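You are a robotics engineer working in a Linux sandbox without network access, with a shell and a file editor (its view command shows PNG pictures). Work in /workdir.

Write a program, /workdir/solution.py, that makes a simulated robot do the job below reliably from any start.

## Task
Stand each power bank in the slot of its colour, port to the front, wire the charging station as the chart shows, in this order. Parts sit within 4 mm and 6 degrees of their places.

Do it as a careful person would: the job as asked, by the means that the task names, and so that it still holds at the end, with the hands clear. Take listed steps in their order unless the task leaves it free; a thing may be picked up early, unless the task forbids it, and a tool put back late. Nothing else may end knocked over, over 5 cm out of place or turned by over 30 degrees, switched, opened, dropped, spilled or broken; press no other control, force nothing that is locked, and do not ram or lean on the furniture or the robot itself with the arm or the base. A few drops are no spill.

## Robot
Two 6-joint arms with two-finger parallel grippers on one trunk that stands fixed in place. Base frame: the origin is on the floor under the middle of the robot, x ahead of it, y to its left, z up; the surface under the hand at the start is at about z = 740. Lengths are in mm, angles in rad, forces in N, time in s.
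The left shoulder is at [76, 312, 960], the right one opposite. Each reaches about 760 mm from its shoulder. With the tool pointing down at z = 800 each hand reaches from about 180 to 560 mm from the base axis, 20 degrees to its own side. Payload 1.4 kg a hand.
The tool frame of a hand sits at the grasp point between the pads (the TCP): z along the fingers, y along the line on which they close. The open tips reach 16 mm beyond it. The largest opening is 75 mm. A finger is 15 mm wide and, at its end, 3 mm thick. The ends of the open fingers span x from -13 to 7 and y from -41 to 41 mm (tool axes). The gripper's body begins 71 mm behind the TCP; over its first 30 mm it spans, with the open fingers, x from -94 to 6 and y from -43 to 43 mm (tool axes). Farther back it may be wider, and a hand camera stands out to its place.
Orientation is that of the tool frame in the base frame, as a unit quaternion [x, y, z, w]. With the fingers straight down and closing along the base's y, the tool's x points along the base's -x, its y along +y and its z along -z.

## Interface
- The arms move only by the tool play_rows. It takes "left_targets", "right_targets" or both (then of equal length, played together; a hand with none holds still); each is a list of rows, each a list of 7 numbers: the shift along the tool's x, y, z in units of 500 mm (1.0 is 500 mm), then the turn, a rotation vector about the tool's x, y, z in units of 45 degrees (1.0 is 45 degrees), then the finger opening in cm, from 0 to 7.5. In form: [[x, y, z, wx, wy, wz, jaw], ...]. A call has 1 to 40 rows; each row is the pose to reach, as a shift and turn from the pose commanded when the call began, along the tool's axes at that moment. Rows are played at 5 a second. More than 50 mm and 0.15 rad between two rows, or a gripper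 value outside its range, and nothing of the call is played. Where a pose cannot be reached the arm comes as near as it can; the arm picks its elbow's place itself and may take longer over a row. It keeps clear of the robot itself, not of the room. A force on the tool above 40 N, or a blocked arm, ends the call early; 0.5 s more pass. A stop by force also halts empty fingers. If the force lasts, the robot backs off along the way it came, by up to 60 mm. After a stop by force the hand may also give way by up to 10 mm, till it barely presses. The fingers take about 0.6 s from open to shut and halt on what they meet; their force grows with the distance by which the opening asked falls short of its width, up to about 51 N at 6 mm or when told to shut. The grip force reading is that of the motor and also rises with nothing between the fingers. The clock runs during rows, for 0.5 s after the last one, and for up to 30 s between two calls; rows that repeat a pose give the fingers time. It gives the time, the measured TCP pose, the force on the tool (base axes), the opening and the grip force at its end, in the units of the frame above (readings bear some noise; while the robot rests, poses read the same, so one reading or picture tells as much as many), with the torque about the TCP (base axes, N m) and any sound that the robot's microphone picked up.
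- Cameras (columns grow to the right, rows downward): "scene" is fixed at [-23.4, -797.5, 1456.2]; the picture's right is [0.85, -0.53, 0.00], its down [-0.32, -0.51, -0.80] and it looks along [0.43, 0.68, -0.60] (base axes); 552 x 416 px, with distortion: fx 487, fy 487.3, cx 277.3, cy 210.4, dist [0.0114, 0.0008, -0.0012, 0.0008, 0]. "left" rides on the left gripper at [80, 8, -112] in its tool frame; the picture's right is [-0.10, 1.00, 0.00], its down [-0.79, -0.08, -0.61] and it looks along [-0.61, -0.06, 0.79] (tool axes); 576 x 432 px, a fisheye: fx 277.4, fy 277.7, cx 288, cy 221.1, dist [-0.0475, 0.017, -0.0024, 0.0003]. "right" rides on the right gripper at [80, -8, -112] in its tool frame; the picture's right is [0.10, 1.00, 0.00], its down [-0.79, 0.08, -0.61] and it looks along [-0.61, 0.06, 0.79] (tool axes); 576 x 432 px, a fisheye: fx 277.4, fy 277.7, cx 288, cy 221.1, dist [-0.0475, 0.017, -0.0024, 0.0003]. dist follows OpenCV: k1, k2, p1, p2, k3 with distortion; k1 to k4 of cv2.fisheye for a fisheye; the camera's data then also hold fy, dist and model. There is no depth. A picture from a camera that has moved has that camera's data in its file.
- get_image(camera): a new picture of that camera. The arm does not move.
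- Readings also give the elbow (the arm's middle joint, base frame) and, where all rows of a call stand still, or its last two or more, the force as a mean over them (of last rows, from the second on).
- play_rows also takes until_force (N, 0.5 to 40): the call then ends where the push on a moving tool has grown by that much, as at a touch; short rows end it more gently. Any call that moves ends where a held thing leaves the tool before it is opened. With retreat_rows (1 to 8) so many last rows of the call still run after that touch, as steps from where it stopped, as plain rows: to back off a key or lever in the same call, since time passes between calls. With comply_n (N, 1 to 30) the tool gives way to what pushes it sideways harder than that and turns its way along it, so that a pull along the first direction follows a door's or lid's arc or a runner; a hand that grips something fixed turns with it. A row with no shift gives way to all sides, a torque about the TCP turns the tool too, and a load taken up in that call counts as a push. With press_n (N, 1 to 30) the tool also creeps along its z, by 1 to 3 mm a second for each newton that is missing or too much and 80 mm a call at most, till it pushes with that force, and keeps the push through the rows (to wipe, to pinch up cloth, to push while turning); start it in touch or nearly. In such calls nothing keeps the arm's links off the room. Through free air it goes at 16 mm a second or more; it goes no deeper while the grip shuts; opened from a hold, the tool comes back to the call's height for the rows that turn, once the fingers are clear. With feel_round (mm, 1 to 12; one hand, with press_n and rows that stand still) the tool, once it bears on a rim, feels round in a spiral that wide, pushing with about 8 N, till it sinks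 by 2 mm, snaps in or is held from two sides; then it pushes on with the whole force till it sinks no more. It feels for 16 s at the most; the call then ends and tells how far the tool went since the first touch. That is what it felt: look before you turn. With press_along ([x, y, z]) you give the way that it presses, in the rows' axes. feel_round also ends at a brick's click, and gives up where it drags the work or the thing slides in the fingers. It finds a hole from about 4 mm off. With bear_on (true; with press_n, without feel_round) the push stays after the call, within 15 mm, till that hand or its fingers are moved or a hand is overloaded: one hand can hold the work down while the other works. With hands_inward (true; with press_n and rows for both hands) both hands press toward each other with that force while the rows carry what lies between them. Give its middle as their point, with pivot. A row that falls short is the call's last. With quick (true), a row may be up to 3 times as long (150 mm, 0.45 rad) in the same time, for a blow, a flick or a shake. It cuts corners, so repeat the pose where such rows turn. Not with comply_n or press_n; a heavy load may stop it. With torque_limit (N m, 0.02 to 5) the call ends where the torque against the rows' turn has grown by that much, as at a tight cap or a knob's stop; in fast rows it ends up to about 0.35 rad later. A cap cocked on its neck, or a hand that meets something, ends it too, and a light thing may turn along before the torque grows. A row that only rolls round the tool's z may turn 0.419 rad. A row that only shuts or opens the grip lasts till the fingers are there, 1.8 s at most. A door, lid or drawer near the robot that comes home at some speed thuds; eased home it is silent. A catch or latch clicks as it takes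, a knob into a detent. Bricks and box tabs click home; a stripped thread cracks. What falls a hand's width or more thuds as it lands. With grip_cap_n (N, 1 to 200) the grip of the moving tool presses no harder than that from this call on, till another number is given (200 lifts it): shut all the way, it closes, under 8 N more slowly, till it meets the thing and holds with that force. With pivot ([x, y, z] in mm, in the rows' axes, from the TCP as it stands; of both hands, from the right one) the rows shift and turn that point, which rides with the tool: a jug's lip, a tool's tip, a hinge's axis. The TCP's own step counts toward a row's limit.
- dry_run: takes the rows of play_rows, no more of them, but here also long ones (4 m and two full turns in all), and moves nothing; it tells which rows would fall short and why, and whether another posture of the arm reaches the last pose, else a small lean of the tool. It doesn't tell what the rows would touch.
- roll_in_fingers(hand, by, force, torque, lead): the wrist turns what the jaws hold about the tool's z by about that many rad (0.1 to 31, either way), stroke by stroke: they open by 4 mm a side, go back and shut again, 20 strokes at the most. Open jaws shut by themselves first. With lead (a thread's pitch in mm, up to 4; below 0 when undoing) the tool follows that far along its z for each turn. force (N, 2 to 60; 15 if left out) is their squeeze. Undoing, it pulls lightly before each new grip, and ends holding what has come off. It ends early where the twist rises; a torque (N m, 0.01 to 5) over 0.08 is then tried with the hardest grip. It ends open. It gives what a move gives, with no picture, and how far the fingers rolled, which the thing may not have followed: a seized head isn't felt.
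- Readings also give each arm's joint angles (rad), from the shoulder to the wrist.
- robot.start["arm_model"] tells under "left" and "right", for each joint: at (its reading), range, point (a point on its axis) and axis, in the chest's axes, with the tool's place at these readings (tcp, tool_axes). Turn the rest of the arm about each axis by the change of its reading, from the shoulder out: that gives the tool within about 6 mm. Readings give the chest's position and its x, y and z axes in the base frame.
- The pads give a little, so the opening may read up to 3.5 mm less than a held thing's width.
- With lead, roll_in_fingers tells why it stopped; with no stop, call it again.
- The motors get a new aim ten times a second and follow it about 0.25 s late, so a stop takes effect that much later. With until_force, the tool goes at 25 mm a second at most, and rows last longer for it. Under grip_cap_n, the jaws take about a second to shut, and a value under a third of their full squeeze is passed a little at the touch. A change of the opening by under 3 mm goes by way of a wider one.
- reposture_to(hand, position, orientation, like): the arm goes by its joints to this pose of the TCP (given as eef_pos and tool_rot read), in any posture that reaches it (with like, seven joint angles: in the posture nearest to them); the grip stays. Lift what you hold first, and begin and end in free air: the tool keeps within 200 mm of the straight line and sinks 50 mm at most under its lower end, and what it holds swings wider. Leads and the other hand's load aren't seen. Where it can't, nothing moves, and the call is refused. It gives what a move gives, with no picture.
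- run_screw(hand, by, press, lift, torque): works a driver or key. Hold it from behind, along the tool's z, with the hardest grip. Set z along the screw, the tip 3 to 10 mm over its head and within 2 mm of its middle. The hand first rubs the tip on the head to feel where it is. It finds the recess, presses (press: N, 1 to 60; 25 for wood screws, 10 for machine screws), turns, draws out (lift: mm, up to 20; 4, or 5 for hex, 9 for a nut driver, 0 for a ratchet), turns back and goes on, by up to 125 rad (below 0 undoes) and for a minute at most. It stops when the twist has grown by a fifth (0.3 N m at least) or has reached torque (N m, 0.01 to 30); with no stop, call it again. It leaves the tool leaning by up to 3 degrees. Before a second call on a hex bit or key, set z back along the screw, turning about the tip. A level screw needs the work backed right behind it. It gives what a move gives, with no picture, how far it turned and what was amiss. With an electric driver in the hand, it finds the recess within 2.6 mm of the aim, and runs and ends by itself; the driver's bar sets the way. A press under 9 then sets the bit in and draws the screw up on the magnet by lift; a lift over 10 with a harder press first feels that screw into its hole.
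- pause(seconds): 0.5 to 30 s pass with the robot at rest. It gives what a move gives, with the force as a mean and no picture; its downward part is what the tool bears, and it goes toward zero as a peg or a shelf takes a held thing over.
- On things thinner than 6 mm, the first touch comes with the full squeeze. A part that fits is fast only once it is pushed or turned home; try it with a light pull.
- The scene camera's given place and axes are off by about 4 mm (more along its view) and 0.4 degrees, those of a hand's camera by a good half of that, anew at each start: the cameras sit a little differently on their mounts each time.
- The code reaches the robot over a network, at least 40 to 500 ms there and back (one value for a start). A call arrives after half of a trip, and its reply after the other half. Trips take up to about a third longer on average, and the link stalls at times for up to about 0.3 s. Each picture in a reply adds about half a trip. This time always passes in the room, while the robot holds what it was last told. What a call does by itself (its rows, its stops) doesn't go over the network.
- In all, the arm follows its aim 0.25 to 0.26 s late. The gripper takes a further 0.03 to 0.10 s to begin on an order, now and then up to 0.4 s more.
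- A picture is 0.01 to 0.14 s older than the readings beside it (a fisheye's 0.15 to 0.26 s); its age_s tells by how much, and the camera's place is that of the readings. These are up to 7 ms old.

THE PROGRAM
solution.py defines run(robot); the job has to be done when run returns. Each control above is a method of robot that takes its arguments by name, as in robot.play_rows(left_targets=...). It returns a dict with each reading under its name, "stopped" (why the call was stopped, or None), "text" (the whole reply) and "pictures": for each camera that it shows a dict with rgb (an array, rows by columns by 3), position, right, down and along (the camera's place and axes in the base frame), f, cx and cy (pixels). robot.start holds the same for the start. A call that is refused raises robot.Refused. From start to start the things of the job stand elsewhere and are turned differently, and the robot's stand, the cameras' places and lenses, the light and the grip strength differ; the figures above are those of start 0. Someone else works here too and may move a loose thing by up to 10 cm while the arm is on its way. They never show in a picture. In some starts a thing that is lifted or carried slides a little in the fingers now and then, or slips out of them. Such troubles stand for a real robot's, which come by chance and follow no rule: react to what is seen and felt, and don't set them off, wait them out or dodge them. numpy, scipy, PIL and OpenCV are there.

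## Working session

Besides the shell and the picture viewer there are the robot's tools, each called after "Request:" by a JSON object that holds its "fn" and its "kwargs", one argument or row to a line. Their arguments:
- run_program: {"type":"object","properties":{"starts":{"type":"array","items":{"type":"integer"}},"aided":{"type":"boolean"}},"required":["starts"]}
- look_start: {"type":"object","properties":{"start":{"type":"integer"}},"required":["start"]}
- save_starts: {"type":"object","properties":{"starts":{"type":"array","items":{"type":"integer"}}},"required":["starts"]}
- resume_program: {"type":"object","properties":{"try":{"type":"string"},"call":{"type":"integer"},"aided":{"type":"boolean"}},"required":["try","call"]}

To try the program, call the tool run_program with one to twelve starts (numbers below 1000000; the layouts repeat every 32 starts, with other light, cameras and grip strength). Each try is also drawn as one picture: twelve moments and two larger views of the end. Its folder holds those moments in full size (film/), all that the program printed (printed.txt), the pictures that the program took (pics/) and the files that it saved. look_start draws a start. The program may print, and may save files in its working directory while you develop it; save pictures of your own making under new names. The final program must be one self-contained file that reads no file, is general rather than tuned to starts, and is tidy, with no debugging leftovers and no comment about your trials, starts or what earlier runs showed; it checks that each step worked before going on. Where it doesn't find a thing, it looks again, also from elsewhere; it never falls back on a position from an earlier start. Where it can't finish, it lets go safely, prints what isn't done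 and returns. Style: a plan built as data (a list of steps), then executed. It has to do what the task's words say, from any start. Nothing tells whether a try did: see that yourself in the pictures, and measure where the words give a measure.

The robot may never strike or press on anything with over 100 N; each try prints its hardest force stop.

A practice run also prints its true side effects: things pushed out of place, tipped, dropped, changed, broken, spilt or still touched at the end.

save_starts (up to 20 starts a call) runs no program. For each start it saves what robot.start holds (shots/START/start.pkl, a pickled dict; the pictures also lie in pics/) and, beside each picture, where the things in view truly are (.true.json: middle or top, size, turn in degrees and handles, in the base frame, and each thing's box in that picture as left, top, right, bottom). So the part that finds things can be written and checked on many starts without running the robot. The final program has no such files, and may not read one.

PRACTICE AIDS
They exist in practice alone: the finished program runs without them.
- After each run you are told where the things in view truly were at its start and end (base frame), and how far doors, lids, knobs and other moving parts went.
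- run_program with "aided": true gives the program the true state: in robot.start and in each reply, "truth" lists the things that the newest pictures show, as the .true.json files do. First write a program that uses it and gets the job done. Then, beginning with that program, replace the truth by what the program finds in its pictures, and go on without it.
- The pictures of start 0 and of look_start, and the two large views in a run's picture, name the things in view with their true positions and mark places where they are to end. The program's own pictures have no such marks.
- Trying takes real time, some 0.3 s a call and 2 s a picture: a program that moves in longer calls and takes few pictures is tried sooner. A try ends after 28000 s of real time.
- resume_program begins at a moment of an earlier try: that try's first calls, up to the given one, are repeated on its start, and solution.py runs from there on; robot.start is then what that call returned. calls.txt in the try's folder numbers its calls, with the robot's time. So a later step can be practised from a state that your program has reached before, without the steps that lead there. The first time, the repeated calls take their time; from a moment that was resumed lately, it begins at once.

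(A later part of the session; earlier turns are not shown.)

```bash
cd /workdir && cat src/70_ways.py src/80_job.py
```

```text
# ---------------------------------------------------------------- keeping clear, and ways to grip

ROBOT_BODY = np.array([[(-200, -430, 500), (163, 430, 915)], [(-60, 230, 900), (125, 370, 1080)],
                       [(-60, -370, 900), (125, -230, 1080)]], float)
HALF_TURN = pose(axes=rz(np.pi))


class Room:
    """Boxes that the hand keeps clear of: a list of (pose, boxes in that frame)."""

    def __init__(self, groups):
        self.groups = [(inv(T), boxes.mean(1), (boxes[:, 1] - boxes[:, 0]) / 2) for T, boxes in groups]

    def clearance(self, T, balls):
        points, least = apply(T, balls[:, :3]), np.inf
        for into, middles, halves in self.groups:
            beyond = np.abs(apply(into, points)[:, None] - middles) - halves
            distance = np.linalg.norm(np.maximum(beyond, 0), axis=2) + np.minimum(beyond.max(2), 0)
            least = min(least, (distance.min(1) - balls[:, 3]).min())
        return least


def over_table(T, balls):
    return (apply(T, balls[:, :3])[:, 2] - balls[:, 3]).min() - TABLE


def thing_balls(thing, T=np.eye(4)):
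    """Points on a thing, in the frame that its pose T is given in."""
    points = np.concatenate([grid(*[np.linspace(a, b, 2 + int((b - a) / 15)) for a, b in box.T])
                             for box in thing.shape.boxes[:2]])
    return np.c_[apply(T, points), np.zeros(len(points))]


def bearing(arm, point):
    return np.arctan2(*(point - SHOULDERS[arm.hand])[1::-1])


def leant(arm, T, most=60):
    """Joint angles for the tool at T, leant outward about its fingertips as far as that needs; or None."""
    tip = apply(T, FINGERTIP)
    out = rz(bearing(arm, tip))
    for lean in range(0, most + 1, 10):
        axes = out @ ry(-lean * DEG) @ out.T @ T[:3, :3]
        q = arm.joints_for(pose(tip - axes @ FINGERTIP, axes))
        if q is not None:
            return q
    return None


def raised(arm, q, height):
    """A posture with the fingers so much higher, leant outward and drawn in as far as that needs."""
    T, out = lifted(arm.tool_at(q), height), rz(q[0])
    for lean, inward in sorted(grid(np.arange(0, 61, 10), np.arange(-40, 201, 20)),
                               key=lambda pair: pair[0] + abs(pair[1])):
        found = arm.joints_for(pose(T[:3, 3] - inward * out[:, 0], out @ ry(-lean * DEG) @ out.T @ T[:3, :3]))
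        if found is not None:
            return found
    return q


def swing(postures, step=40):
    """Joint angles from one posture to the next, gentle at the end."""
    path = []
    for a, b in zip(postures, postures[1:]):
        count = int(max(np.linalg.norm((b - a) * LEVERS), 330 * np.abs(b - a).max()) / step) + 1
        path.extend(np.linspace(a, b, count + 1)[1:])
    before = path[-2] if len(path) > 1 else postures[0]
    return path[:-1] + [before + (path[-1] - before) * part for part in (0.6, 0.9, 1.0)]


def viewpoint(target, yaw, lean, distance):
    """A pose of the tool from which its camera has a free view of the target."""
    axes = tool_axes(yaw, lean)
    return pose(target - axes @ (EYE + distance * np.array([-0.3, 0, 0.954])), axes)


def upright(thing, T=None):
    """A frame on the thing with x along it and z as near to up as may be, and its size in that frame."""
    turns = [(thing.pose if T is None else T) @ pose(axes=rx(k * np.pi / 2)) for k in range(4)]
    k = int(np.argmax([one[2, 2] for one in turns]))
    return turns[k], thing.size[[0, 2, 1]] if k % 2 else thing.size


def levelled(thing, T, eye):
    """A pose seen from `eye`, moved along the line of sight to rest on the table if it nearly does."""
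    frame, size = upright(thing, T)
    above, ray = frame[2, 3] - TABLE - size[2] / 2, frame[:3, 3] - eye
    if frame[2, 2] < np.cos(9 * DEG) or above > 4:
        return T
    return pose(frame[:3, 3] - ray * above / ray[2], rz(heading(frame))) @ inv(frame) @ T


def squared(hold):
    """How a thing lies in the hand once the pads have shut on it, if it lay at `hold` before."""
    k = 1 + np.abs(hold[1, 1:3]).argmax()
    turn = Rotation.align_vectors([[0, np.sign(hold[1, k]), 0]], [hold[:3, k]])[0].as_matrix()
    return pose(hold[:3, 3] * [1, 0, 1], turn @ hold[:3, :3])


@dataclass
class Grip:
    """A way to take a thing: the tool's pose in the thing's upright frame, and the opening beforehand."""
    tool: np.ndarray
    opening: float
    spare: float                # room between each open finger and the thing
    cost: float


def fingers_on(point, axes, opening):
    """The tool's pose with the fingertips' middle over a point and their lowest corner level with it."""
    corners = grid([FINGER[0, 1], FINGER_BACK], [-opening / 2 - 3, opening / 2 + 3], [0]) @ axes.T
    return pose(point - corners[:, 2].min() * UP - axes @ FINGERTIP, axes)


@functools.cache
def plug_grips(*size):
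    grips = []
    for back, skew, lean, roll, spare in grid([0, 1], [0, -15, 15, -30, 30], [33, 28, 40, 20, 0, -20, -35, 45],
                                              [0, -7, 7], [7, 4]):
        axes = rx(roll * DEG) @ tool_axes((180 * back + skew) * DEG, lean * DEG)
        opening = (2 * spare + size[1] + 12 * abs(np.sin(skew * DEG))) / np.cos(skew * DEG)
        cost = abs(skew) / 10 + abs(roll) / 4 + abs(lean - 33) / 20 + (7 - spare) / 2
        grips.append(Grip(fingers_on(np.array([-1.0, 0, -size[2] / 2]), axes, opening), opening, spare, cost))
    return sorted(grips, key=lambda grip: grip.cost)


@functools.cache
def bank_grips(*size):
    grips = []
    for back, lean, along, gap, skew, roll in grid([0, 1], [15, 0, 30, -15, 42], [0, -15, 15, -30, 30],
                                                   [24, 16, 10], [0, -15, 15, -30, 30], [0, -10, 10, -20, 20]):
        axes = rx(roll * DEG) @ tool_axes((180 * back + skew) * DEG, lean * DEG)
        tip = np.array([along, 0.0, size[2] / 2 - min(20, size[2] - 4)])
        opening = size[1] + gap + 0.5 * abs(skew) + 0.3 * abs(roll)
        cost = abs(lean - 15) / 20 + (along / 15) ** 2 + (24 - gap) / 8 + abs(skew) / 3 + abs(roll) / 2
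        if opening <= WIDE_OPEN:
            grips.append(Grip(pose(tip - axes @ FINGERTIP, axes), opening, gap / 2, cost))
    return sorted(grips, key=lambda grip: grip.cost)


# ---------------------------------------------------------------- looking and moving about

PARKED = {"left": np.array([25, -12, 95, 72, 0, 0]) * DEG, "right": np.array([-25, -12, 95, 72, 0, 0]) * DEG}
FIRST_VIEWS = [(30, 40, -15, 25, 350), (20, 150, -60, 25, 330), (20, 260, 0, 10, 320)]   # x, y, yaw, lean, range
SEARCH_SPOTS = np.r_[grid([-120], [-480, -300, -120, 60, 240, 420]), grid([50, 230], [-480, 420]),
                     [(230, 250), (150, -330), (150, 0)]]
CELL = 4.0


class Workplace:
    """The two arms, the station, and what is known of the loose things."""

    def __init__(self, robot):
        self.link, self.bearings = Link(robot), Bearings()
        self.arms = {hand: Arm(self.link, hand, self.bearings) for hand in SHOULDERS}
        self.banks = {ink: Thing("bank", ink) for ink in SLOTS}
        self.leads = {ink: [Thing("large", ink), Thing("small", ink)] for ink in LEAST_INK}
        self.leads["dark"] = [Thing("round", "dark"), Thing("round", "dark")]
        self.cells = np.stack(np.meshgrid(*[np.arange(*span, CELL) for span in TABLE_TOP.T], [0], indexing="ij"),
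                              -1)[:, :, 0]
        self.bare = np.zeros(self.cells.shape[:2], bool)        # where the table was last seen empty
        self.last_places = {}                                   # about where things are whose pose is lost
        self.station_known = False
        self.chart = pose((200, 0, 0))                          # in the station's frame
        self.active = None

    @property
    def station(self):
        return self.bearings.station

    def things(self):
        return list(self.banks.values()) + [plug for lead in self.leads.values() for plug in lead]

    def partner(self, plug):
        return next(other for other in self.leads[plug.ink] if other is not plug)

    def slot(self, bank):
        return self.station @ pose((BANK[0] / 2 + 0.7, SLOTS[bank.ink], SLOT_FLOOR + BANK[2] / 2))

    def place_of(self, thing):
        return self.last_places.get(thing) if thing.pose is None else thing.pose[:3, 3]

    def lose(self, thing, place):
        """Notes that a thing now lies somewhere near this place."""
        thing.pose, self.last_places[thing] = None, np.r_[place[:2], TABLE]

    def port_y(self, port):
        if port in HUB_PORTS:
            return HUB_PORTS[port][1]
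        return OTHER_PORTS[port] if port in OTHER_PORTS else SLOTS[port.split()[0]]

    def mouth(self, port):
        """A frame in the mouth of a port, with x pointing into it."""
        if port.endswith("bank"):
            return self.banks[port.split()[0]].pose @ pose(BANK_PORT)
        return self.station @ pose((0, self.port_y(port), PORT_HEIGHT))

    def home(self, thing):
        return self.slot(thing) if thing.is_bank else self.mouth(thing.port) @ pose((-thing.size[0] / 2, 0, 0))

    def local(self, point):
        return apply(inv(self.station), point)

    def standing(self, *ignored):
        """The things that stand in the way: banks, and plugs that are in their ports."""
        held = [arm.held for arm in self.arms.values()]
        return [thing for thing in self.things() if thing.pose is not None and (thing.is_bank or thing.placed)
                and thing not in ignored and thing not in held]

    def obstacles(self, *ignored):
        """What stands on the table, as (pose, boxes in that frame)."""
        chart = self.station @ self.chart
        return [(self.station, STATION.boxes), (chart @ CHART_LEAN, CHART_BOARD), (chart, CHART_FOOT)] \
            + [(thing.pose, thing.shape.boxes[:3]) for thing in self.standing(*ignored)]

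    def room(self, *ignored):
        known = self.obstacles(*ignored) + [(self.station, WALL)] if self.station_known else []
        return Room([(np.eye(4), ROBOT_BODY)] + known)

    def is_bare(self, points):
        cells = np.round((self.local(points)[:, :2] - TABLE_TOP[0]) / CELL).astype(int)
        return ((cells >= 0) & (cells < self.bare.shape)).all() and self.bare[cells[:, 0], cells[:, 1]].all()

    # ---- moving

    def balls(self, arm, opening=None):
        opening = max(arm.jaw, arm.opening) if opening is None else opening
        if arm.held is None:
            return hand_balls(opening)
        return np.r_[hand_balls(arm.opening), thing_balls(arm.held, arm.hold)]

    def use(self, arm):
        """Gets the other arm out of the way."""
        if self.active not in (None, arm):
            self.move(self.active, PARKED[self.active.hand], rest=0)
        self.active = arm

    def move(self, arm, q, jaw=None, rest=3, height=0):
        """Takes the arm through free air to these joint angles, by the lowest clear way above `height`."""
        room, balls, start = self.room(), self.balls(arm, max(arm.jaw, jaw or 0)), arm.joints

        def gap(posture):
            T = arm.tool_at(posture)
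            return min(room.clearance(T, balls), over_table(T, balls))

        def tip(posture):
            return apply(arm.tool_at(posture), FINGERTIP)

        ends = [(tip(end), gap(end) - 3) for end in (start, q)]

        def shortfall(posture):
            wanted = min(25, *[least + 0.12 * np.linalg.norm(tip(posture) - place) for place, least in ends])
            return wanted - gap(posture)

        def climb(posture, level):
            rise = TABLE + level - tip(posture)[2]
            return [posture] + [raised(arm, posture, part) for part in np.arange(rise, 5, -90)[::-1]]

        best, least = None, np.inf
        for level in [height] + [level for level in (70, 100, 140, 190, 260, 330) if level > height]:
            path = swing(climb(start, level) + climb(q, level)[::-1])
            worst = max(shortfall(posture) for posture in path)
            if worst < least:
                best, least = path, worst
            if worst <= 0:
                break
        if least > 18:
            raise Trouble(f"no clear way for the {arm.hand} arm")
        arm.follow(best, rest, jaw)

    def go(self, arm, T, **options):
        q = arm.reach(T)
        self.use(arm)
        self.move(arm, q, **options)

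    # ---- looking

    def look(self, arm):
        """Takes a picture, and takes fresh bearings from the station if it shows."""
        picture = Picture(self.link.call("get_image", camera=arm.hand)["pictures"][arm.hand])
        if arm.mount is None:
            self.find_fingers(arm, picture)
        for part in hand_parts(arm.opening):
            picture.cover(apply(inv(arm.mount), part), 1)
        view = View(picture, arm.camera)
        if not self.station_known:
            station = spot_station(view)
            self.bearings.state[[0, 1, 3]] = *station[:2, 3], heading(station)
        if self.sight_station(arm, view):
            view.station = self.station
        view.camera = arm.camera
        points = apply(self.station, self.cells)
        pixels = view.pixels(points)
        seen = picture.shows(pixels) & (np.linalg.norm(points - view.camera[:3, 3], axis=-1) < 450)
        self.bare[seen] = picture.nearest(ndimage.binary_erosion(view.masks["bare"]), pixels[seen])
        return view

    def find_fingers(self, arm, picture):
        """Finds how the camera really sits on the hand."""
        given, shape = inv(picture.camera) @ arm.read_pose, finger_shape(arm.opening)
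        fit = fit_shape(picture, shape, best_swing(picture, shape, given, 12), spread(2.5, 0.3),
                        (6, 4, 3, 2, 2), given)
        if fit.share < 0.7:
            raise Trouble(f"the {arm.hand} fingers don't show well")
        arm.mount = inv(fit.pose)

    def sight_station(self, arm, view):
        hidden = np.zeros(view.picture.clear.shape, bool)
        for thing in self.standing():
            hidden |= view.outline_of(thing.pose, thing.shape.boxes, 2)
        if arm.held is not None:
            hidden |= view.outline_of(arm.tool @ arm.hold, arm.held.shape.boxes, 2)
        picture, before = view.picture.without(hidden), self.station
        expected, doubt = inv(arm.camera) @ before, self.bearings.doubt(arm)
        unsure = np.sqrt(np.trace(doubt[:3, :3])) > 6
        for rough in (True,) if unsure else (False, True):
            seen = best_swing(picture, STATION, expected, 35 if unsure else 15, (-4, -2, 0, 2, 4)) \
                if rough else expected
            fit = fit_shape(picture, STATION, seen, 9 * doubt + spread(2, 0.5),
                            (10, 8, 6, 4, 3, 2, 2) if unsure else (6, 4, 2, 2), expected)
            if fit.share > 0.55 and fit.found > (90 if unsure else 40):
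                self.bearings.correct(arm, fit)
                self.station_known = True
                for thing in self.things():
                    if thing.pose is not None:
                        thing.pose = self.station @ inv(before) @ thing.pose
                return True
        return False

    def survey(self):
        """Shows both cameras the station from several sides, and notes the things that they see."""
        views = []
        for arm in self.arms.values():
            arm.take_aim(PARKED[arm.hand])
        for hand, side in (("right", -1), ("left", 1)):
            for x, y, yaw, lean, distance in FIRST_VIEWS:
                station = self.station if self.station_known else pose((480, 0, TABLE))
                try:
                    self.go(self.arms[hand], viewpoint(apply(station, (x, side * y, 0)), side * yaw * DEG,
                                                       lean * DEG, distance), jaw=WIDE_OPEN)
                    views.append(self.look(self.arms[hand]))
                except Trouble:
                    continue
        views = [view for view in views if view.station is not None]
        if len(views) < 3 or any(arm.mount is None for arm in self.arms.values()):
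            raise Trouble("the station wasn't found")
        for view in views:
            view.camera, view.station = self.station @ inv(view.station) @ view.camera, self.station
        self.chart = inv(self.station) @ spot_chart(views, self.station)
        for view in views:
            for things in [[bank] for bank in self.banks.values()] + list(self.leads.values()):
                self.spot(view, things, farthest=480)

    def look_from(self, poses, point, ignored=()):
        """Takes a picture from the first of these (arm, tool pose) that has a free view of the point."""
        room, balls, blocking = self.room(), hand_balls(WIDE_OPEN), self.room(*ignored)
        for arm, T in poses:
            ray = np.c_[np.linspace(point, apply(T, EYE), 16)[1:], np.zeros(15)]
            if arm.joints_for(T, 2 * DEG) is not None and over_table(T, balls) > 30 \
                    and room.clearance(T, balls) > 20 and blocking.clearance(np.eye(4), ray) > 3:
                with contextlib.suppress(Trouble):
                    self.go(arm, T, jaw=WIDE_OPEN)
                    return self.look(arm)
        return None

    def look_at(self, point, distance=230, turn=0, ignored=(), steep=False):
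        """Brings the nearer camera to where it sees this point well, and takes a picture."""
        ways = sorted(grid([0, 60, 120], [-5, 10, 25, 40][not steep:], [0, -30, 30, -60, 60]),
                      key=lambda way: way[0] / 3 + way[1] + abs(way[2] - turn))
        return self.look_from(
            ((arm, viewpoint(point, bearing(arm, point) / 2 + yaw * DEG, lean * DEG, distance + farther))
             for arm in self.nearest_arms(point) for farther, lean, yaw in ways), point, ignored)

    def look_for_port(self, bank):
        """Looks at one end of a bank, to tell which of them has the port."""
        ways = sorted(grid([0, 1], [0, -20, 20, -40, 40], [30, 40, 20], [210, 270]),
                      key=lambda way: abs(way[1]) + abs(way[2] - 30) + way[3] / 4)
        middle = bank.pose[:3, 3]
        for skipped in range(2):
            poses = [(arm, viewpoint(apply(bank.pose, BANK_PORT * (1 - 2 * back)),
                                     heading(bank.pose) + (180 * back + yaw) * DEG, lean * DEG, distance))
                     for back, yaw, lean, distance in ways[24 * skipped:] for arm in self.nearest_arms(middle)]
            view = self.look_from(poses, middle, [bank])
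            if view is None or not self.spot(view, [bank]) or bank.port_seen:
                return

    def nearest_arms(self, point):
        return sorted(self.arms.values(), key=lambda arm: np.linalg.norm(point - SHOULDERS[arm.hand])
                      - 90 * (arm is self.active))

    def hidden(self, view, wanted):
        """The part of a picture that the station, the chart or other things fill."""
        hidden = view.outline_of(self.station, GAPS, 2)
        if not wanted[0].is_bank:
            hidden |= view.off_table(self.station)
        for T, boxes in self.obstacles(*wanted):
            hidden |= view.outline_of(T, boxes, 8 if boxes is CHART_BOARD else 2)
        return hidden

    def spot(self, view, things, farthest=np.inf):
        """Looks for a bank, or for the loose plugs of a lead, in a view. Returns those that it saw.

        With `farthest`, only a sighting that is nearer than that and than the last one counts.
        """
        hidden = self.hidden(view, things)
        if things[0].is_bank:
            bank, fit = things[0], None
            if bank.pose is not None and apart(bank.pose, self.slot(bank)) < 25:
                fit = spot_slotted(view, bank, [bank.pose, self.slot(bank) @ pose((0, 0, 4), ry(5 * DEG))])
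            fit = fit or spot_bank(view, bank, hidden)
            sightings = [] if fit is None else [("bank", fit)]
        else:
            sightings = spot_plugs(view, sorted({plug.kind for plug in things}), things[0].ink, hidden)
        seen = []
        for kind, fit in sightings:
            distance, place = apart(fit.pose, view.camera), apply(inv(self.station), fit.pose[:3, 3])
            alike = [thing for thing in things if thing.kind == kind and thing not in seen]
            if not alike or (np.abs(place[:2] - TABLE_TOP.mean(0)) > np.ptp(TABLE_TOP, axis=0) / 2 + 10).any():
                continue
            thing = min(alike, key=lambda one: 25 if one.pose is None else apart(one.pose, fit.pose))
            if distance < farthest and (farthest == np.inf or thing.pose is None or distance < thing.range):
                thing.pose, thing.range = self.facing(view, thing, fit.pose), distance
                seen.append(thing)
        return seen

    def facing(self, view, thing, T):
        """Levels a fitted pose, and turns a bank's round if the port is at its other end."""
        T = levelled(thing, T, view.camera[:3, 3])
        if not thing.is_bank:
            return T
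        before = self.station if thing.pose is None else thing.pose
        both = sorted([T, T @ HALF_TURN], key=lambda one: -one[:3, 0] @ before[:3, 0])
        thing.port_seen &= bool(apart(T, before) < 25 and both[0][:3, 0] @ before[:3, 0] > 0.8)
        for one in both:
            port = spot_port(view, thing.ink, one)
            if port is not None and not 0.5 * PLAIN_PORT < port[0] < 1.5 * PLAIN_PORT:
                thing.port_seen = True
                return one if port[0] > PLAIN_PORT else one @ HALF_TURN
        return both[0]

    def find(self, wanted, turn=0):
        """Looks closely at a bank or at loose plugs of a lead; searches the table if they aren't there.

        Returns those of the wanted things that it saw.
        """
        first = wanted[0]
        things = wanted if first.is_bank else [plug for plug in self.leads[first.ink] if not plug.placed]
        things = wanted + [thing for thing in things if thing not in wanted]
        known = [self.place_of(thing) for thing in things if self.place_of(thing) is not None]
        if not first.is_bank and self.partner(first).placed:
            known.append(self.partner(first).pose[:3, 3] * [1, 1, 0] + TABLE * UP - 90 * self.station[:3, 0])
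        spots = sorted(apply(self.station, np.c_[SEARCH_SPOTS, np.zeros(len(SEARCH_SPOTS))]),
                       key=lambda spot: np.linalg.norm(spot - (known + [self.station[:3, 3]])[0]))
        looks = [(place, 230 if first.pose is not None else 280, turn) for place in known[:1]]
        looks += [(place, 300, turn + 40) for place in known] + [(spot, 300, yaw) for yaw in (turn, -50) for spot in spots]
        for place, distance, yaw in looks:
            view = self.look_at(place, distance, yaw, things)
            seen = [] if view is None else self.spot(view, things)
            if seen and not any(thing in wanted and thing.range < 330 for thing in seen):
                nearer = min(seen, key=lambda thing: thing not in wanted)
                view = self.look_at(nearer.pose[:3, 3], 230 if nearer in wanted else 300, turn - 30, things)
                seen = seen if view is None else self.spot(view, things)
            if any(thing in wanted for thing in seen):
                return [thing for thing in seen if thing in wanted]
        raise Trouble(f"the {first} wasn't found")
```

```bash
cd /workdir && cat src/85_hands.py
```

```text
# ---------------------------------------------------------------- taking up, carrying and setting down

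HOVER = 45.0
REGRIP = 6.0                    # what a grip costs more if the thing must be set down again
HANGING = 345.0                 # a lead hangs clear of the table from a plug that is held so high
LAYING = [(0, 295), (70, 275), (140, 230), (195, 165), (230, 95), (245, 50)]        # distance gone, height
RESTING_PLACES = grid(np.arange(-170, 200, 22), np.arange(-520, 521, 22), np.arange(-180, 180, 15) * DEG)


def hover(tool):
    return shifted(tool, HOVER * unit(UP - tool[:3, 2]))


def tool_yaw(tool):
    return np.arctan2(-tool[0, 1], tool[1, 1])


class Handler(Workplace):
    """Gets a bank or a plug into a hand, held so that it can go home."""

    def __init__(self, robot):
        super().__init__(robot)
        self.tangled = set()            # the inks of leads that have fallen

    # ---- which grips lead home

    def tool_at_home(self, arm, thing, hold):
        """The tool's pose with the thing at home (a plug: either way up), if the hand can be there."""
        home = self.home(thing)
        for T in (home, home @ pose(axes=rx(np.pi)))[:1 if thing.is_bank else 2]:
            tool = T @ inv(hold)
            start = lifted(tool, 45) if thing.is_bank else shifted(tool, -45 * T[:3, 0])
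            lean = np.arctan2(tool[:3, 2] @ home[:3, 0], -tool[2, 2]) / DEG
            along = apply(inv(home) @ tool, FINGERTIP)[0]
            fits = -20 < lean < 45 if thing.is_bank else 24 < lean < 47 and -13 < along < 2 + (lean - 33) / 2
            if fits and abs(tool[2, 1]) < 0.1 \
                    and all(arm.joints_for(one, 2 * DEG) is not None for one in (tool, start)):
                return tool
        return None

    def turn_home(self, thing, T):
        """How far a thing at T must turn to go home. A plug must not put a loop into a lead that has no slack."""
        local = inv(self.station) @ T
        if thing.is_bank or not self.partner(thing).placed:
            return -heading(local)
        anchor = self.port_y(self.partner(thing).port)
        span = self.port_y(thing.port) - anchor
        if abs(span) < 140:
            return -heading(local)
        chord = np.arctan2(local[1, 3] - anchor, local[0, 3] + 20) % (2 * np.pi)
        likeliest = chord + (-50 if thing.kind == "small" else 50) * DEG         # by the bend that a lead keeps
        return 2 * np.pi * (span < 0) - likeliest - wrap(heading(local) - likeliest)

    def choose_grip(self, thing, T=None, most=np.inf):
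        """The best (cost, arm, grip) for a thing, if it lay at T."""
        T = thing.pose if T is None else T
        frame, size = upright(thing, T)
        room, best = self.room(thing), (most, None, None)
        unwound = abs(self.turn_home(thing, T)) <= np.pi
        for rank, arm in enumerate(self.nearest_arms((frame[:3, 3] + self.home(thing)[:3, 3]) / 2)):
            for grip in (bank_grips if thing.is_bank else plug_grips)(*size):
                cost, tool = grip.cost + 0.5 * rank, frame @ grip.tool
                if cost >= best[0]:
                    break
                if arm.joints_for(tool, 2 * DEG) is None:
                    continue
                if not unwound or self.tool_at_home(arm, thing, squared(inv(tool) @ T)) is None:
                    cost += REGRIP
                if cost >= best[0] or arm.joints_for(hover(tool)) is None:
                    continue
                balls = hand_balls(grip.opening)
                gap = min(room.clearance(tool, balls), room.clearance(hover(tool), balls))
                cost += max(0, 8 - gap) / 2
                if gap > 2 and over_table(tool, balls[balls[:, 3] > 0]) > 8 and cost < best[0]:
                    best = cost, arm, grip
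        return best

    # ---- taking up

    def fetch(self, things):
        """Gets one of these things into a hand, held so that it can go home. Returns the arm."""
        for turn in range(8):
            seen = self.find(things, (0, 30, -30)[turn % 3])
            thing = min(seen, key=lambda one: self.choose_grip(one)[0])
            if thing.is_bank and not thing.port_seen:
                self.look_for_port(thing)
            if self.choose_grip(thing)[1] is None:
                self.draw_out(thing)
                continue
            arm = self.take(thing)
            if arm is not None:
                if abs(self.turn_home(thing, thing.pose)) <= np.pi \
                        and self.tool_at_home(arm, thing, arm.hold) is not None:
                    return arm
                self.set_down(arm)
        raise Trouble(f"no good grip on the {things[0]}")

    def take(self, thing):
        """Picks up a thing that has just been seen. Returns the arm, or None if the thing is gone."""
        for again in range(4):
            _, arm, grip = self.choose_grip(thing)
            if arm is None:
                return None
            before = upright(thing)[0]
            self.go(arm, hover(before @ grip.tool), jaw=grip.opening)
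            if not self.see_again(self.look(arm), thing):
                return None
            frame = upright(thing)[0]
            change = offset(before, frame) / (1 + again / 2)
            if np.linalg.norm(change[:3]) < 10 and np.linalg.norm(change[3:]) < 12 * DEG \
                    and arm.joints_for(frame @ grip.tool) is not None:
                self.close_on(arm, thing, grip)
                return arm
        return None

    def see_again(self, view, thing):
        """Finds a thing anew from close by."""
        into = adjoint(inv(thing.pose) @ upright(thing)[0])
        doubt = spread((5, 5, 1), (1, 1, 5)) if thing.is_bank else spread((4, 4, 1), (2, 3, 5))
        fit = view.fit(thing.shape, thing.pose, into @ doubt @ into.T, (10, 7, 4, 2, 2)[not thing.is_bank:])
        if fit.share > 0.75 and fit.found > 15:
            thing.pose = self.facing(view, thing, fit.pose)
            return True
        return thing in self.spot(view, [thing])

    def close_on(self, arm, thing, grip):
        """Goes down round a thing, shuts the fingers, and lifts it a little."""
        frame, size = upright(thing)
        tool = goal = frame @ grip.tool
        way = unit(tool[:3, 3] - hover(tool)[:3, 3])
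        allowed = (8, grip.spare - 1, 6) if thing.is_bank else (3.5, grip.spare - 1, 3.5)
        for _ in range(3):
            arm.stroke(goal, way, 30, 0 if thing.is_bank else 2.5)
            miss = apply(arm.tool, FINGERTIP) - apply(tool, FINGERTIP)
            if (np.abs(miss @ frame[:3, :3]) < allowed).all():
                break
            goal = shifted(goal, -0.5 * np.clip(miss, -4, 4))
        else:
            arm.slide(hover(tool), free=False)
            raise Trouble(f"the fingers don't get round the {thing}")
        arm.grip(0, 1)
        if not -2.7 < arm.opening - size[1] < (1.5 if thing.is_bank else 0.5):
            arm.grip(grip.opening, 1)
            arm.slide(hover(tool), free=False)
            raise Trouble(f"the fingers didn't shut on the {thing}")
        arm.held, arm.hold, thing.placed = thing, squared(inv(arm.tool) @ thing.pose), False
        arm.slide(lifted(arm.tool, 12) if thing.is_bank else hover(tool), 8, free=False, rest=0)

    def see_held(self, arm, view):
        """Measures how the thing lies in the fingers."""
        thing = arm.held
        if arm.opening < thing.size.min() - 4:
            raise Trouble(f"the {thing} slipped out")
        across = np.abs(arm.hold[1, :3]).round()
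        for slack in (1, 3):
            doubt = spread(np.where(across, 0.3, slack * np.array([3, 1, 1])), np.where(across, 3 * slack, 0.4))
            fit = view.fit(thing.shape, arm.tool @ arm.hold, doubt, (4 * slack, 3, 2, 2))
            if fit.share > 0.65 and fit.found > 7:
                arm.hold = inv(arm.tool) @ fit.pose
                return True
        return False

    def draw_out(self, plug):
        """Presses the fingertips on a plug that can't be gripped, and draws it to where it can."""
        if plug.is_bank:
            raise Trouble(f"no way to grip the {plug}")
        arm, axes, step = self.way_to_draw(plug)

        def touching():
            frame, size = upright(plug)
            return fingers_on(frame[:3, 3] + size[2] / 2 * UP - 2 * unit(step), axes, 6)

        self.go(arm, hover(touching()), jaw=6)
        if self.see_again(self.look(arm), plug):
            tool = touching()
            arm.stroke(tool, unit(tool[:3, 3] - hover(tool)[:3, 3]), 30, 1)
            arm.rub(shifted(tool, step), 4)
            arm.slide(hover(shifted(tool, step)), free=False)
            self.lose(plug, plug.pose[:3, 3] + step)

    def way_to_draw(self, plug):
        """The arm, the tool's axes and the step for drawing a plug to where it can be gripped."""
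        frame, size = upright(plug)
        top, room, balls = frame[:3, 3] + size[2] / 2 * UP, self.room(plug), hand_balls(6)
        steps = [length * rz(turn * DEG)[:, 0] for length, turn in grid([50, 80, 110, 140], np.arange(0, 360, 20))]
        steps = [step for step in steps if self.local(top + step)[0] > -180 and room.clearance(
            np.eye(4), np.c_[np.linspace(top + step / 4, top + step, 6), np.full(6, 10)]) > 0]
        costs = [self.choose_grip(plug, shifted(plug.pose, step), 4)[0] + np.linalg.norm(step) / 80 for step in steps]
        ways = sorted(grid([20, 35, 45, 0, -20], [0, -25, 25, -50, 50]), key=lambda way: abs(way[0] - 20) + abs(way[1]))
        for step in np.array(steps)[np.argsort(costs)]:
            for arm in self.nearest_arms(top):
                for lean, yaw in ways:
                    axes = tool_axes(bearing(arm, top) + yaw * DEG, lean * DEG)
                    tool = fingers_on(top - 2 * unit(step), axes, 6)
                    poses = [hover(tool), tool, shifted(tool, step / 2), shifted(tool, step), hover(shifted(tool, step))]
                    if unit(step) @ axes[:, 2] < 0.1 and all(arm.joints_for(T, DEG) is not None for T in poses) \
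                            and min(room.clearance(T, balls) for T in poses) > 3:
                        return arm, axes, step
        raise Trouble(f"no way to get at the {plug}")

    # ---- carrying

    def carry(self, arm, tool):
        """Takes the held thing to a pose. A lead's loose end is drawn along, or else lifted and laid down."""
        thing, goal = arm.held, (tool @ arm.hold)[:3, 3]
        if not thing.is_bank and not self.partner(thing).placed:
            end = self.trailing(arm, goal)
            if end is None or thing.ink in self.tangled:
                end = self.lay(arm, tool)
            self.lose(self.partner(thing), end)
        self.go(arm, tool)

    def is_crowded(self, point):
        """Tells if a place on the table is under the bow of a wired lead, or too near the ports."""
        x, y, _ = self.local(point)
        bows = [[self.port_y(plug.port) for plug in lead] for lead in self.leads.values()
                if all(plug.placed for plug in lead)]
        return any(np.hypot((y - (a + b) / 2) / (abs(a - b) / 2 + 30), x / 175) < 1 for a, b in bows)

    def trailing(self, arm, goal):
        """Where the loose end comes to lie if the held plug is drawn to `goal`; None if that won't do."""
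        end, room = self.place_of(self.partner(arm.held)), self.room()
        if end is None:
            return None
        for point in np.linspace((arm.tool @ arm.hold)[:3, 3], goal, 12)[1:] * [1, 1, 0] + end[2] * UP:
            span = np.linalg.norm(end - point)
            end = point + (end - point) * min(1, LEAD_SPAN / span)
            cable = np.linspace(point, end, 12)[:1 if span < LEAD_SPAN else 11]
            if room.clearance(np.eye(4), np.c_[cable, np.full(len(cable), 5)]) < 0:
                return None
        return None if self.is_crowded(end) else end

    def lay(self, arm, tool):
        """Lifts a lead till it hangs, and lays it out toward this pose. Returns where its loose end lands."""
        plug, room, balls = arm.held, self.room(), self.balls(arm)
        side = 1 if plug.ink in self.banks and plug.kind == "large" else -1
        goal = self.local((tool @ arm.hold)[:3, 3])
        landing = apply(self.station, (-130, goal[1] + side * LAYING[-1][0], 0))
        along = -side * self.station[:3, 1]
        turn = wrap(np.arctan2(along[1], along[0]) - heading(tool @ arm.hold))
        postures = []
        for distance, height in [(0, HANGING)] + LAYING:
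            for part in (1, 0.85, 0.7, 0.55, 0.4, 0):
                axes = rz(part * turn) @ tool[:3, :3]
                q = leant(arm, pose(landing + distance * along + height * UP - axes @ arm.hold[:3, 3], axes))
                if q is not None and room.clearance(arm.tool_at(q), balls) > 12 \
                        and over_table(arm.tool_at(q), balls) > 15:
                    postures.append(q)
                    break
        if len(postures) < 3:
            raise Trouble(f"no room to lay out the lead of the {plug}")
        self.move(arm, postures[0], height=HANGING + 30, rest=5)
        arm.follow(swing(postures, 25), rest=0)
        self.tangled.discard(plug.ink)
        return landing

    # ---- setting down

    def resting_place(self, arm):
        """The tool's pose for setting the held thing down where it can be gripped better."""
        thing, room, balls, now = arm.held, self.room(), self.balls(arm), arm.tool @ arm.hold
        anchor = None if thing.is_bank or not self.partner(thing).placed else self.partner(thing).pose
        half = thing.size / 2 + (10, 14, 0)
        footprint = grid(np.arange(-half[0], half[0] + 1, 4), np.arange(-half[1], half[1] + 1, 4), [0])
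        flat = abs(arm.hold[1, 1]) > 0.7
        hold = arm.hold if thing.is_bank or arm.hold[2, 2] < 0 or not flat else arm.hold @ pose(axes=rx(np.pi))
        places, needed = RESTING_PLACES, self.turn_home(thing, thing.pose)
        left = needed - wrap(places[:, 2] + heading(self.station) - heading(thing.pose))
        costs = np.linalg.norm(places[:, :2] - self.local(self.home(thing)[:3, 3])[:2] + (110, 0), axis=1) / 4 \
            + np.linalg.norm(places[:, :2] - self.local(now[:3, 3])[:2], axis=1) / 8 \
            + np.abs(wrap(left) if anchor is None else left) / DEG / 2
        best = np.inf, None
        for i in np.argsort(costs):
            if costs[i] > best[0]:
                break
            T = self.station @ pose((*places[i, :2], thing.size[2] / 2), rz(places[i, 2]))
            if anchor is not None and apart(T @ pose((-30, 0, 0)), anchor @ pose((-30, 0, 0))) > 0.9 * LEAD_SPAN:
                continue
            tool = T @ inv(hold)
            if not flat:
                tools = [lifted(T, 12) @ pose(axes=rx(roll * DEG)) @ inv(hold) for roll in (-40, 40, -140, 140)]
                tool = min(tools, key=lambda one: one[2, 2])
            if arm.joints_for(tool, 2 * DEG) is None:
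                continue
            cost = costs[i] + (0 if self.is_bare(apply(T, footprint)) else 1000 if thing.is_bank else 150)
            turned = tool_yaw(tool) - tool_yaw(arm.tool)
            if cost > best[0] or (anchor is not None and abs(self.turn_home(thing, T) + turned - needed) > np.pi):
                continue
            tool = lifted(tool, max(0.0, -over_table(tool, balls)))
            if arm.joints_for(hover(tool)) is None or room.clearance(tool, balls) < 12:
                continue
            if not thing.is_bank and anchor is None and self.trailing(arm, T[:3, 3]) is None:
                cost += 200
            cost += 0 if cost > best[0] or self.choose_grip(thing, T, 0.6)[1] is not None else 60
            best = min(best, (cost, tool), key=lambda pair: pair[0])
        if best[0] > 1000:
            raise Trouble(f"no room to set the {thing} down")
        return best[1]

    def set_down(self, arm):
        thing, tool, hold = arm.held, self.resting_place(arm), arm.hold
        if thing.is_bank:
            self.go(arm, lifted(tool, 12))
            self.see_held(arm, self.look(arm))
            if arm.joints_for(tool @ hold @ inv(arm.hold)) is not None:
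                tool = tool @ hold @ inv(arm.hold)
        else:
            if not self.partner(thing).placed:
                end = self.trailing(arm, (tool @ hold)[:3, 3])
                self.lose(self.partner(thing), tool[:3, 3] if end is None else end)
            self.go(arm, lifted(tool, 25))
        arm.slide(lifted(tool, -2), 4, free=False)
        self.release(arm, hover(tool))

    def release(self, arm, away):
        """Lets go where the hand is, and withdraws."""
        thing = arm.held
        thing.pose = arm.tool @ arm.hold
        arm.play([arm.joints], 1)
        arm.held = None
        arm.grip(arm.opening + 13, 1)
        arm.slide(away, 7, free=False, rest=0)
```

```bash
cd /workdir && cat src/90_skills.py src/99_plan.py; cat dev/rec.py; cat build.sh
```

```text
# ---------------------------------------------------------------- standing banks and pushing plugs home

NOSE_DOWN = 5 * DEG             # a bank that is tilted so clears the lip of its slot
PLUG_PLAY = {"large": (1.0, 0.85), "small": (1.0, 0.8), "round": (0.65, 0.65)}      # in the port: across, up


class Worker(Handler):
    """Stands banks in their slots, pushes plugs into ports, and checks both."""

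    # ---- banks

    def stand(self, bank):
        """Stands a bank in its slot: between the walls, back to the end, then down."""
        arm = self.fetch([bank])

        def tool_at(*place):
            return self.slot(bank) @ pose(place, ry(-NOSE_DOWN)) @ inv(arm.hold)

        def height():
            return apply(inv(self.slot(bank)), apply(arm.tool, arm.hold[:3, 3]))[2]

        self.go(arm, tool_at(-6, 0, 42))
        self.see_held(arm, self.look(arm))
        for across in (0, 0, 1.5, -1.5, 0, 3, -3, 1, -1):
            arm.stroke(tool_at(-6, across, 26), -UP, 16, 11)
            if height() < 21:
                break
        else:
            raise Trouble(f"the {bank} doesn't go into its slot")
        for back in (3, 5, 7):
            arm.slide(tool_at(back, 0, 15), 3, free=False, rest=1)
            arm.slide(tool_at(back - 1, 0, 0), 3, free=False)
            if height() < 7:
                break
        self.release(arm, lifted(arm.tool, 45))
        if not self.check_bank(arm, bank):
            raise Trouble(f"the {bank} doesn't stand right")

    def check_bank(self, arm, bank):
        """Checks by its port that a bank is down in its slot, the right way round."""
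        for yaw in (0, 20, -20):
            port = apply(self.slot(bank), BANK_PORT)
            self.go(arm, viewpoint(port, heading(self.station) + yaw * DEG, 35 * DEG, 215), jaw=WIDE_OPEN)
            if self.see_port(self.look(arm), bank):
                bank.placed = True
                return True
        bank.placed = bank.port_seen = False
        return False

    def see_port(self, view, bank):
        """Tells if a bank's port is where it belongs, and measures how far to the side it is."""
        plainness, across, up = spot_port(view, bank.ink, self.slot(bank)) or (0, 0, 0)
        seen = plainness > 1.5 * PLAIN_PORT and abs(across) < 3.5 and abs(up) < 4
        if seen:
            bank.pose = self.slot(bank) @ pose((0, across, 0))
        return seen

    # ---- plugs

    def connect(self, plugs, port):
        """Pushes one of these plugs home in the port."""
        for plug in plugs:
            plug.port = port
        arm = self.fetch(plugs)
        plug = arm.held
        self.push_in(arm)
        self.release(arm, shifted(lifted(arm.tool, 32), -16 * self.station[:3, 0]))
        plug.placed, plug.pose = True, self.home(plug)

    def push_in(self, arm):
        """Feels for the port with light touches, and pushes the held plug home."""
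        plug = arm.held
        tip = PLUGS[plug.kind][1][0]

        def tool_at(depth, across=0.0, up=0.0):
            tool = self.tool_at_home(arm, plug, arm.hold)
            if tool is None:
                raise Trouble(f"the {plug} has slid in the fingers")
            return shifted(tool, self.mouth(plug.port)[:3, :3] @ [depth - tip, across, up])

        def place():
            return apply(inv(self.mouth(plug.port)), apply(arm.tool @ arm.hold, [plug.size[0] / 2 + tip, 0, 0]))

        room, balls = self.room(), self.balls(arm)
        far = next((depth for depth in (-105, -90, -75) if arm.joints_for(tool_at(depth, 0, 12), DEG) is not None
                    and room.clearance(tool_at(depth, 0, 12), balls) > 8), -60)
        spots = grid(np.arange(-4, 4.1, 0.25), np.arange(-5, 5.1, 0.25))
        nearness = np.exp(-0.5 * ((spots[:, None] - spots) ** 2).sum(2) / 0.9 ** 2)
        self.carry(arm, tool_at(far, 0, 12))
        for _ in range(3):
            self.see_held(arm, self.look(arm))
            arm.slide(tool_at(-22), 9, rest=3)
            view = self.look(arm)
            if plug.port.startswith("hub") or plug.port == "dock":
                self.see_held(arm, view)
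            chance = (1 + ((spots / [0.8, 1.2]) ** 2).sum(1) / 4) ** -3.0
            drift = np.zeros(2)
            self.link.heard("snap")
            for _ in range(8):
                aim = spots[(nearness @ chance).argmax()]
                arm.stroke(tool_at(0, *(aim - drift)), self.mouth(plug.port)[:3, 0], 18, 5)
                depth, *touch = place()
                if self.drive_home(arm, place):
                    return
                if not -6 < depth < tip - 1:
                    break
                drift += 0.3 * (touch - aim)
                chance *= 1 - 0.85 * np.exp(-(((spots - touch) / PLUG_PLAY[plug.kind]) ** 2).sum(1) ** 2)
            arm.slide(tool_at(-20), 5, rest=0, free=False)
            arm.slide(tool_at(far, 0, 12), rest=3)
        raise Trouble(f"the {plug} doesn't find its port")

    def drive_home(self, arm, place):
        """Shoves a plug that has met something, the harder the more surely it has entered."""
        mouth = self.mouth(arm.held.port)
        for force in (20, 26, 32):
            if self.link.heard("snap"):
                return True
            if place()[0] < (-6 if force == 20 else 2.5):
                return False
            arm.shove(force * mouth[:3, 0], mouth[:3, 3])
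        return self.link.heard("snap")

    def see_seated(self, view, plug):
        """Tells if the view shows the plug fully home in its port."""
        seat = self.home(plug)
        fit = view.fit(plug.shape, seat, spread((3, 0.7, 0.5), (1, 1, 1)), (5, 3, 2, 2))
        return fit.share > 0.6 and fit.found > 12 and offset(seat, fit.pose)[0] > -2.5

    def check_plugs(self):
        """Looks at all plugs that were pushed home."""
        plugs = [thing for thing in self.standing() if not thing.is_bank]
        for y in (200, 20, -200):
            view = self.look_at(apply(self.station, (-20, y, PORT_HEIGHT)), 230, 0, plugs, steep=True)
            for plug in plugs:
                if view is not None and abs(self.port_y(plug.port) - y) < 120:
                    self.see_seated(view, plug)

    # ---- after trouble

    def recover(self):
        """Leaves the hands empty and clear of the table."""
        for arm in self.arms.values():
            thing = arm.held
            if thing is not None:
                with contextlib.suppress(Trouble):
                    arm.grip(0, 2)
            if thing is not None and arm.opening > thing.size.min() - 4:
                try:
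                    away = 45 * UP if thing.is_bank else -30 * self.station[:3, 0]
                    if self.room().clearance(arm.tool, self.balls(arm)) < 10:
                        arm.slide(shifted(arm.tool, away), 6, free=False)
                    thing.pose = arm.tool @ arm.hold
                    self.set_down(arm)
                except Trouble as trouble:
                    print(f"The {thing} is let go where it is: {trouble}.")
            if arm.held is not None:
                self.lose(thing, arm.tool[:3, 3])
                if not thing.is_bank:
                    self.tangled.add(thing.ink)
                arm.held = None
                with contextlib.suppress(Trouble):
                    arm.grip(arm.opening + 15, 1)


# ---------------------------------------------------------------- the job

@dataclass
class Stand:
    """Stand the bank of this colour in its slot."""
    ink: str

    def is_done(self, worker):
        return worker.banks[self.ink].placed

    def do(self, worker):
        worker.stand(worker.banks[self.ink])


@dataclass
class Connect:
    """Push a plug of this colour and kind home in a port."""
    ink: str
    kind: str
    port: str

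    def is_done(self, worker):
        return any(plug.placed and plug.port == self.port for plug in worker.leads[self.ink])

    def do(self, worker):
        worker.connect([plug for plug in worker.leads[self.ink] if plug.kind == self.kind and not plug.placed],
                       self.port)


# A lead's first plug is that for the farther port, so that the other trails to the side of its own.
PLAN = [Stand("blue"), Stand("red"), Stand("green"),
        Connect("red", "large", "hub 1"), Connect("red", "small", "red bank"),
        Connect("green", "small", "green bank"), Connect("green", "large", "hub 2"),
        Connect("blue", "large", "hub 3"), Connect("blue", "small", "blue bank"),
        Connect("yellow", "large", "hub DOCK"), Connect("yellow", "small", "dock"),
        Connect("dark", "round", "hub IN"), Connect("dark", "round", "supply")]
TRIES = 3


def carry_out(worker, step):
    for _ in range(TRIES):
        if step.is_done(worker):
            return
        try:
            step.do(worker)
        except Trouble as trouble:
            print(f"Trouble: {trouble}.")
            worker.recover()


def run(robot):
    worker = Worker(robot)
    worker.survey()
    for step in PLAN:
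        carry_out(worker, step)
    worker.check_plugs()
    for arm in worker.arms.values():
        worker.move(arm, PARKED[arm.hand])
    for thing in worker.things():
        if not thing.placed:
            print(f"Not done: the {thing} is not in its place.")


# ======== DEV recorder
import pickle as _pk, time as _tm, traceback as _tb, os as _os
np.set_printoptions(precision=2,suppress=True,linewidth=200)
_S={'n':0,'t':0,'log':None,'truth':None}
def log(*a):
    if _S['log']: print(f"{_S['n']:4d} {_S['t']:5.0f}",*a,file=_S['log'],flush=True)
class _Rec:
    def __init__(s,robot):
        s._r=robot; s.start=robot.start; s.Refused=robot.Refused; s.n=0; s.f=open('rec.pkl','wb'); s._w(('start',{},robot.start))
    def _w(s,x):
        n,k,r=x
        if isinstance(r,dict) and r.get('pictures'):
            r=dict(r); r['pictures']={c:{**p,'rgb':cv2.imencode('.png',np.asarray(p['rgb']))[1]} for c,p in r['pictures'].items()}
        _pk.dump((n,k,r),s.f); s.f.flush()
    def __getattr__(s,name):
        def call(**k):
            s.n+=1; _S['n']=s.n
            try: r=getattr(s._r,name)(**k)
            except s.Refused as e:
                s._w((name,k,'refused: '+str(e))); log('REFUSED',name,e); raise
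            s._w((name,k,r)); _note(name,r)
            return r
        return call
def _note(name,r):
    _S['t']=r.get('time',_S['t'])
    if name=='get_image': _S['truth']=r.get('truth')
    if r.get('stopped'): log('STOPPED',r['stopped'])
    if r.get('heard'): log('HEARD',r['heard'])
    if name!='dry_run':
        for l in r.get('text','').split('\n'):
            if 'short' in l: log('SHORT',l[:250])
def show(T): return 'None' if T is None else f'{T[:3,3].round(1)} h{heading(T)/DEG:.1f} p{-np.arcsin(np.clip(T[2,0],-1,1))/DEG:.1f} r{np.arctan2(T[2,1],T[2,2])/DEG:.1f}'
def showtool(T): return f'{apply(T,FINGERTIP).round(1)} yaw{np.arctan2(-T[0,1],T[1,1])/DEG:.0f} lean{np.arctan2(-T[2,0],-T[2,2])*-1/DEG:.0f} roll{np.arcsin(T[2,1])/DEG:.0f}'
def tru(t):
    T=[x for x in _S['truth'] or [] if ('bank' if t.is_bank else 'plug') in x['name']]
    if not T or t.pose is None: return ''
    x=min(T,key=lambda x:np.linalg.norm(x['centre']-t.pose[:3,3]))
    if np.linalg.norm(x['centre']-t.pose[:3,3])>45: return '| no truth'
    return f"| true {x['name'][:5]} {x['centre']} h{(x['yaw']+270)%360-180:.0f} tilt{x['tilt']} z{x['foot_top_z']}"
def _wrap(cls,name,before=None,after=None):
    f=getattr(cls,name,None)
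    if f is None: return
    def g(s,*a,**k):
        try:
            if before: before(s,*a,**k)
        except Exception as e: log('LOGERR',name,repr(e))
        try: r=f(s,*a,**k)
        except Trouble as e:
            if not getattr(e,'said',0): log('TROUBLE in',name,':',e); e.said=1
            raise
        try:
            if after: after(s,r,*a,**k)
        except Exception as e: log('LOGERR',name,repr(e))
        return r
    setattr(cls,name,g)
_D=np.array([1,1,1,1/DEG,1/DEG,1/DEG])
def _fit(s,r,*a,**k): _S['fit']=r
def _lf(): return f"fit {_S['fit'].share:.2f}/{_S['fit'].found:.0f}"
_wrap(View,'fit',after=_fit)
def _look(s,v,arm):
    _pk.dump((_S['n'],dict(camera=v.camera,tool=arm.tool,W=s.station,opening=arm.opening,hold=arm.hold if arm.held else None,held=arm.held and (arm.held.kind,arm.held.ink,arm.held.port),hand=arm.hand,clear=np.packbits(v.picture.clear),st=v.station is not None)),_S['views']); _S['views'].flush()
_wrap(Worker,'look',after=_look)
def L(s,T): return show(inv(s.station)@T) if T is not None else 'None'
_wrap(Worker,'survey',after=lambda s,r:[log('station',show(s.station),'chart',show(s.chart))]+[log('  ',t,L(s,t.pose),round(t.range) if t.pose is not None else '',t.port_seen or '') for t in s.things()])
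_wrap(Worker,'sight_station',after=lambda s,r,arm,v:_S.update(st=r))
_wrap(Worker,'stand',lambda s,b:log('=== stand',b)); _wrap(Worker,'connect',lambda s,p,port:log('=== connect',p[0],port))
_wrap(Worker,'look_from',after=lambda s,r,poses,p,*a,**k:log('look',s.local(p).round()[:2],s.active.hand if r else 'NO VIEW','st',_S.get('st')))
_wrap(Worker,'look_for_port',after=lambda s,r,b:log('look_for_port',b.port_seen,L(s,b.pose),tru(b)))
_wrap(Worker,'find',after=lambda s,r,*a,**k:[log('found',t,L(s,t.pose),round(t.range),'turn',round(s.turn_home(t,t.pose)/DEG),tru(t)) for t in r])
_wrap(Worker,'see_again',after=lambda s,r,v,t:log('see_again',r,L(s,t.pose),_lf(),'st',_S.get('st'),tru(t)))
_wrap(Worker,'close_on',lambda s,arm,t,g:log('close_on',arm.hand,t,showtool(upright(t)[0]@g.tool),'open',round(g.opening),'cost',round(g.cost,1)),lambda s,r,arm,t,*a:log('holding',arm.opening,'hold',show(inv(pose(FINGERTIP,tool_axes(0,0)))@arm.hold)))
_wrap(Arm,'stroke',after=lambda s,r,goal,way,*a:log('  stroke miss',(apply(s.tool,FINGERTIP)-apply(goal,FINGERTIP)).round(1),'F',s.reading('contact_force')))
_wrap(Arm,'rub',after=lambda s,r,goal,*a:log('  rub miss',(apply(s.tool,FINGERTIP)-apply(goal,FINGERTIP)).round(1),'F',s.reading('contact_force')))
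_wrap(Arm,'grip',after=lambda s,r,jaw,*a:jaw==0 and log('  shut',s.opening))
_wrap(Worker,'see_held',lambda s,arm,v:_S.update(hold=arm.hold),lambda s,r,arm,v:log('see_held',r,_lf(),'change',(offset(_S['hold'],arm.hold)*_D).round(1),'open',arm.opening,'st',_S.get('st')))
_wrap(Worker,'resting_place',after=lambda s,r,arm:log('rest',arm.held,L(s,r@arm.hold),showtool(r)))
_wrap(Worker,'way_to_draw',after=lambda s,r,p:log('draw_out',r[0].hand,showtool(pose(axes=r[1])),'step',r[2].round()))
_wrap(Worker,'lay',lambda s,arm,tool:log('lay'))
_wrap(Worker,'lose',lambda s,t,p:log('lose',t,s.local(p).round()[:2]))
_wrap(Worker,'release',lambda s,arm,*a:log('release',arm.held,L(s,arm.tool@arm.hold)))
_wrap(Worker,'see_port',after=lambda s,r,v,b:log('see_port',b,r,np.array(spot_port(v,b.ink,s.slot(b)) or ()),'st',_S.get('st'),tru(b)))
_wrap(Worker,'see_seated',after=lambda s,r,v,p:log('see_seated',p.port,r,_lf(),(offset(s.home(p),_S['fit'].pose)*_D).round(1),'st',_S.get('st'),tru(p)))
_wrap(Worker,'drive_home',lambda s,arm,place:log('  TOUCH',arm.held.kind,arm.held.port,place()),lambda s,r,arm,place:log('  AFTER',r,place()))
for _n in('take','fetch','push_in','move','draw_out','set_down'): _wrap(Worker,_n)
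_wrap(Worker,'recover',lambda s:log('recover'))
_run=run
def run(robot):
    t=_tm.process_time(); _S['log']=open('log.txt','w'); _S['views']=open('views.pkl','wb')
    try: _run(_Rec(robot))
    except Exception: print(_tb.format_exc()[-700:]); log(_tb.format_exc())
    log('cpu',round(_tm.process_time()-t))
def restore(robot,cls=None):
    d=_pk.load(open('/workdir/v/snap.pkl','rb')); robot.start={**d['last'],**robot.start}; w=Worker(robot); T=w.things()
    w.bearings.state,w.bearings.covariance=d['b']; w.station_known=True; w.active=w.arms.get(d['active']); w.bare=d['bare']; w.chart=d['chart']; w.tangled=d['tangled']; w.last_places={T[i]:p for i,p in d['last_places'].items()}
    for t,x in zip(T,d['things']): t.__dict__.update(x)
    for h,x in d['arms'].items(): w.arms[h].__dict__.update(x); w.arms[h].held=None if x['held'] is None else T[x['held']]
    return w
def sound(r): return [l for l in r['text'].split('\n') if not l.startswith(('left_','right_','chest','time','left joints','right joints'))]
#!/bin/bash
# build.sh            -> final solution.py
# build.sh dev [x.py] -> with recorder (and an experiment that replaces run)
cd /workdir
if [ "$1" = dev ]; then shift; cat src/*.py "$@" dev/rec.py > solution.py; else cat src/*.py > solution.py; fi
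python3 -m py_compile solution.py && rm -rf __pycache__
```

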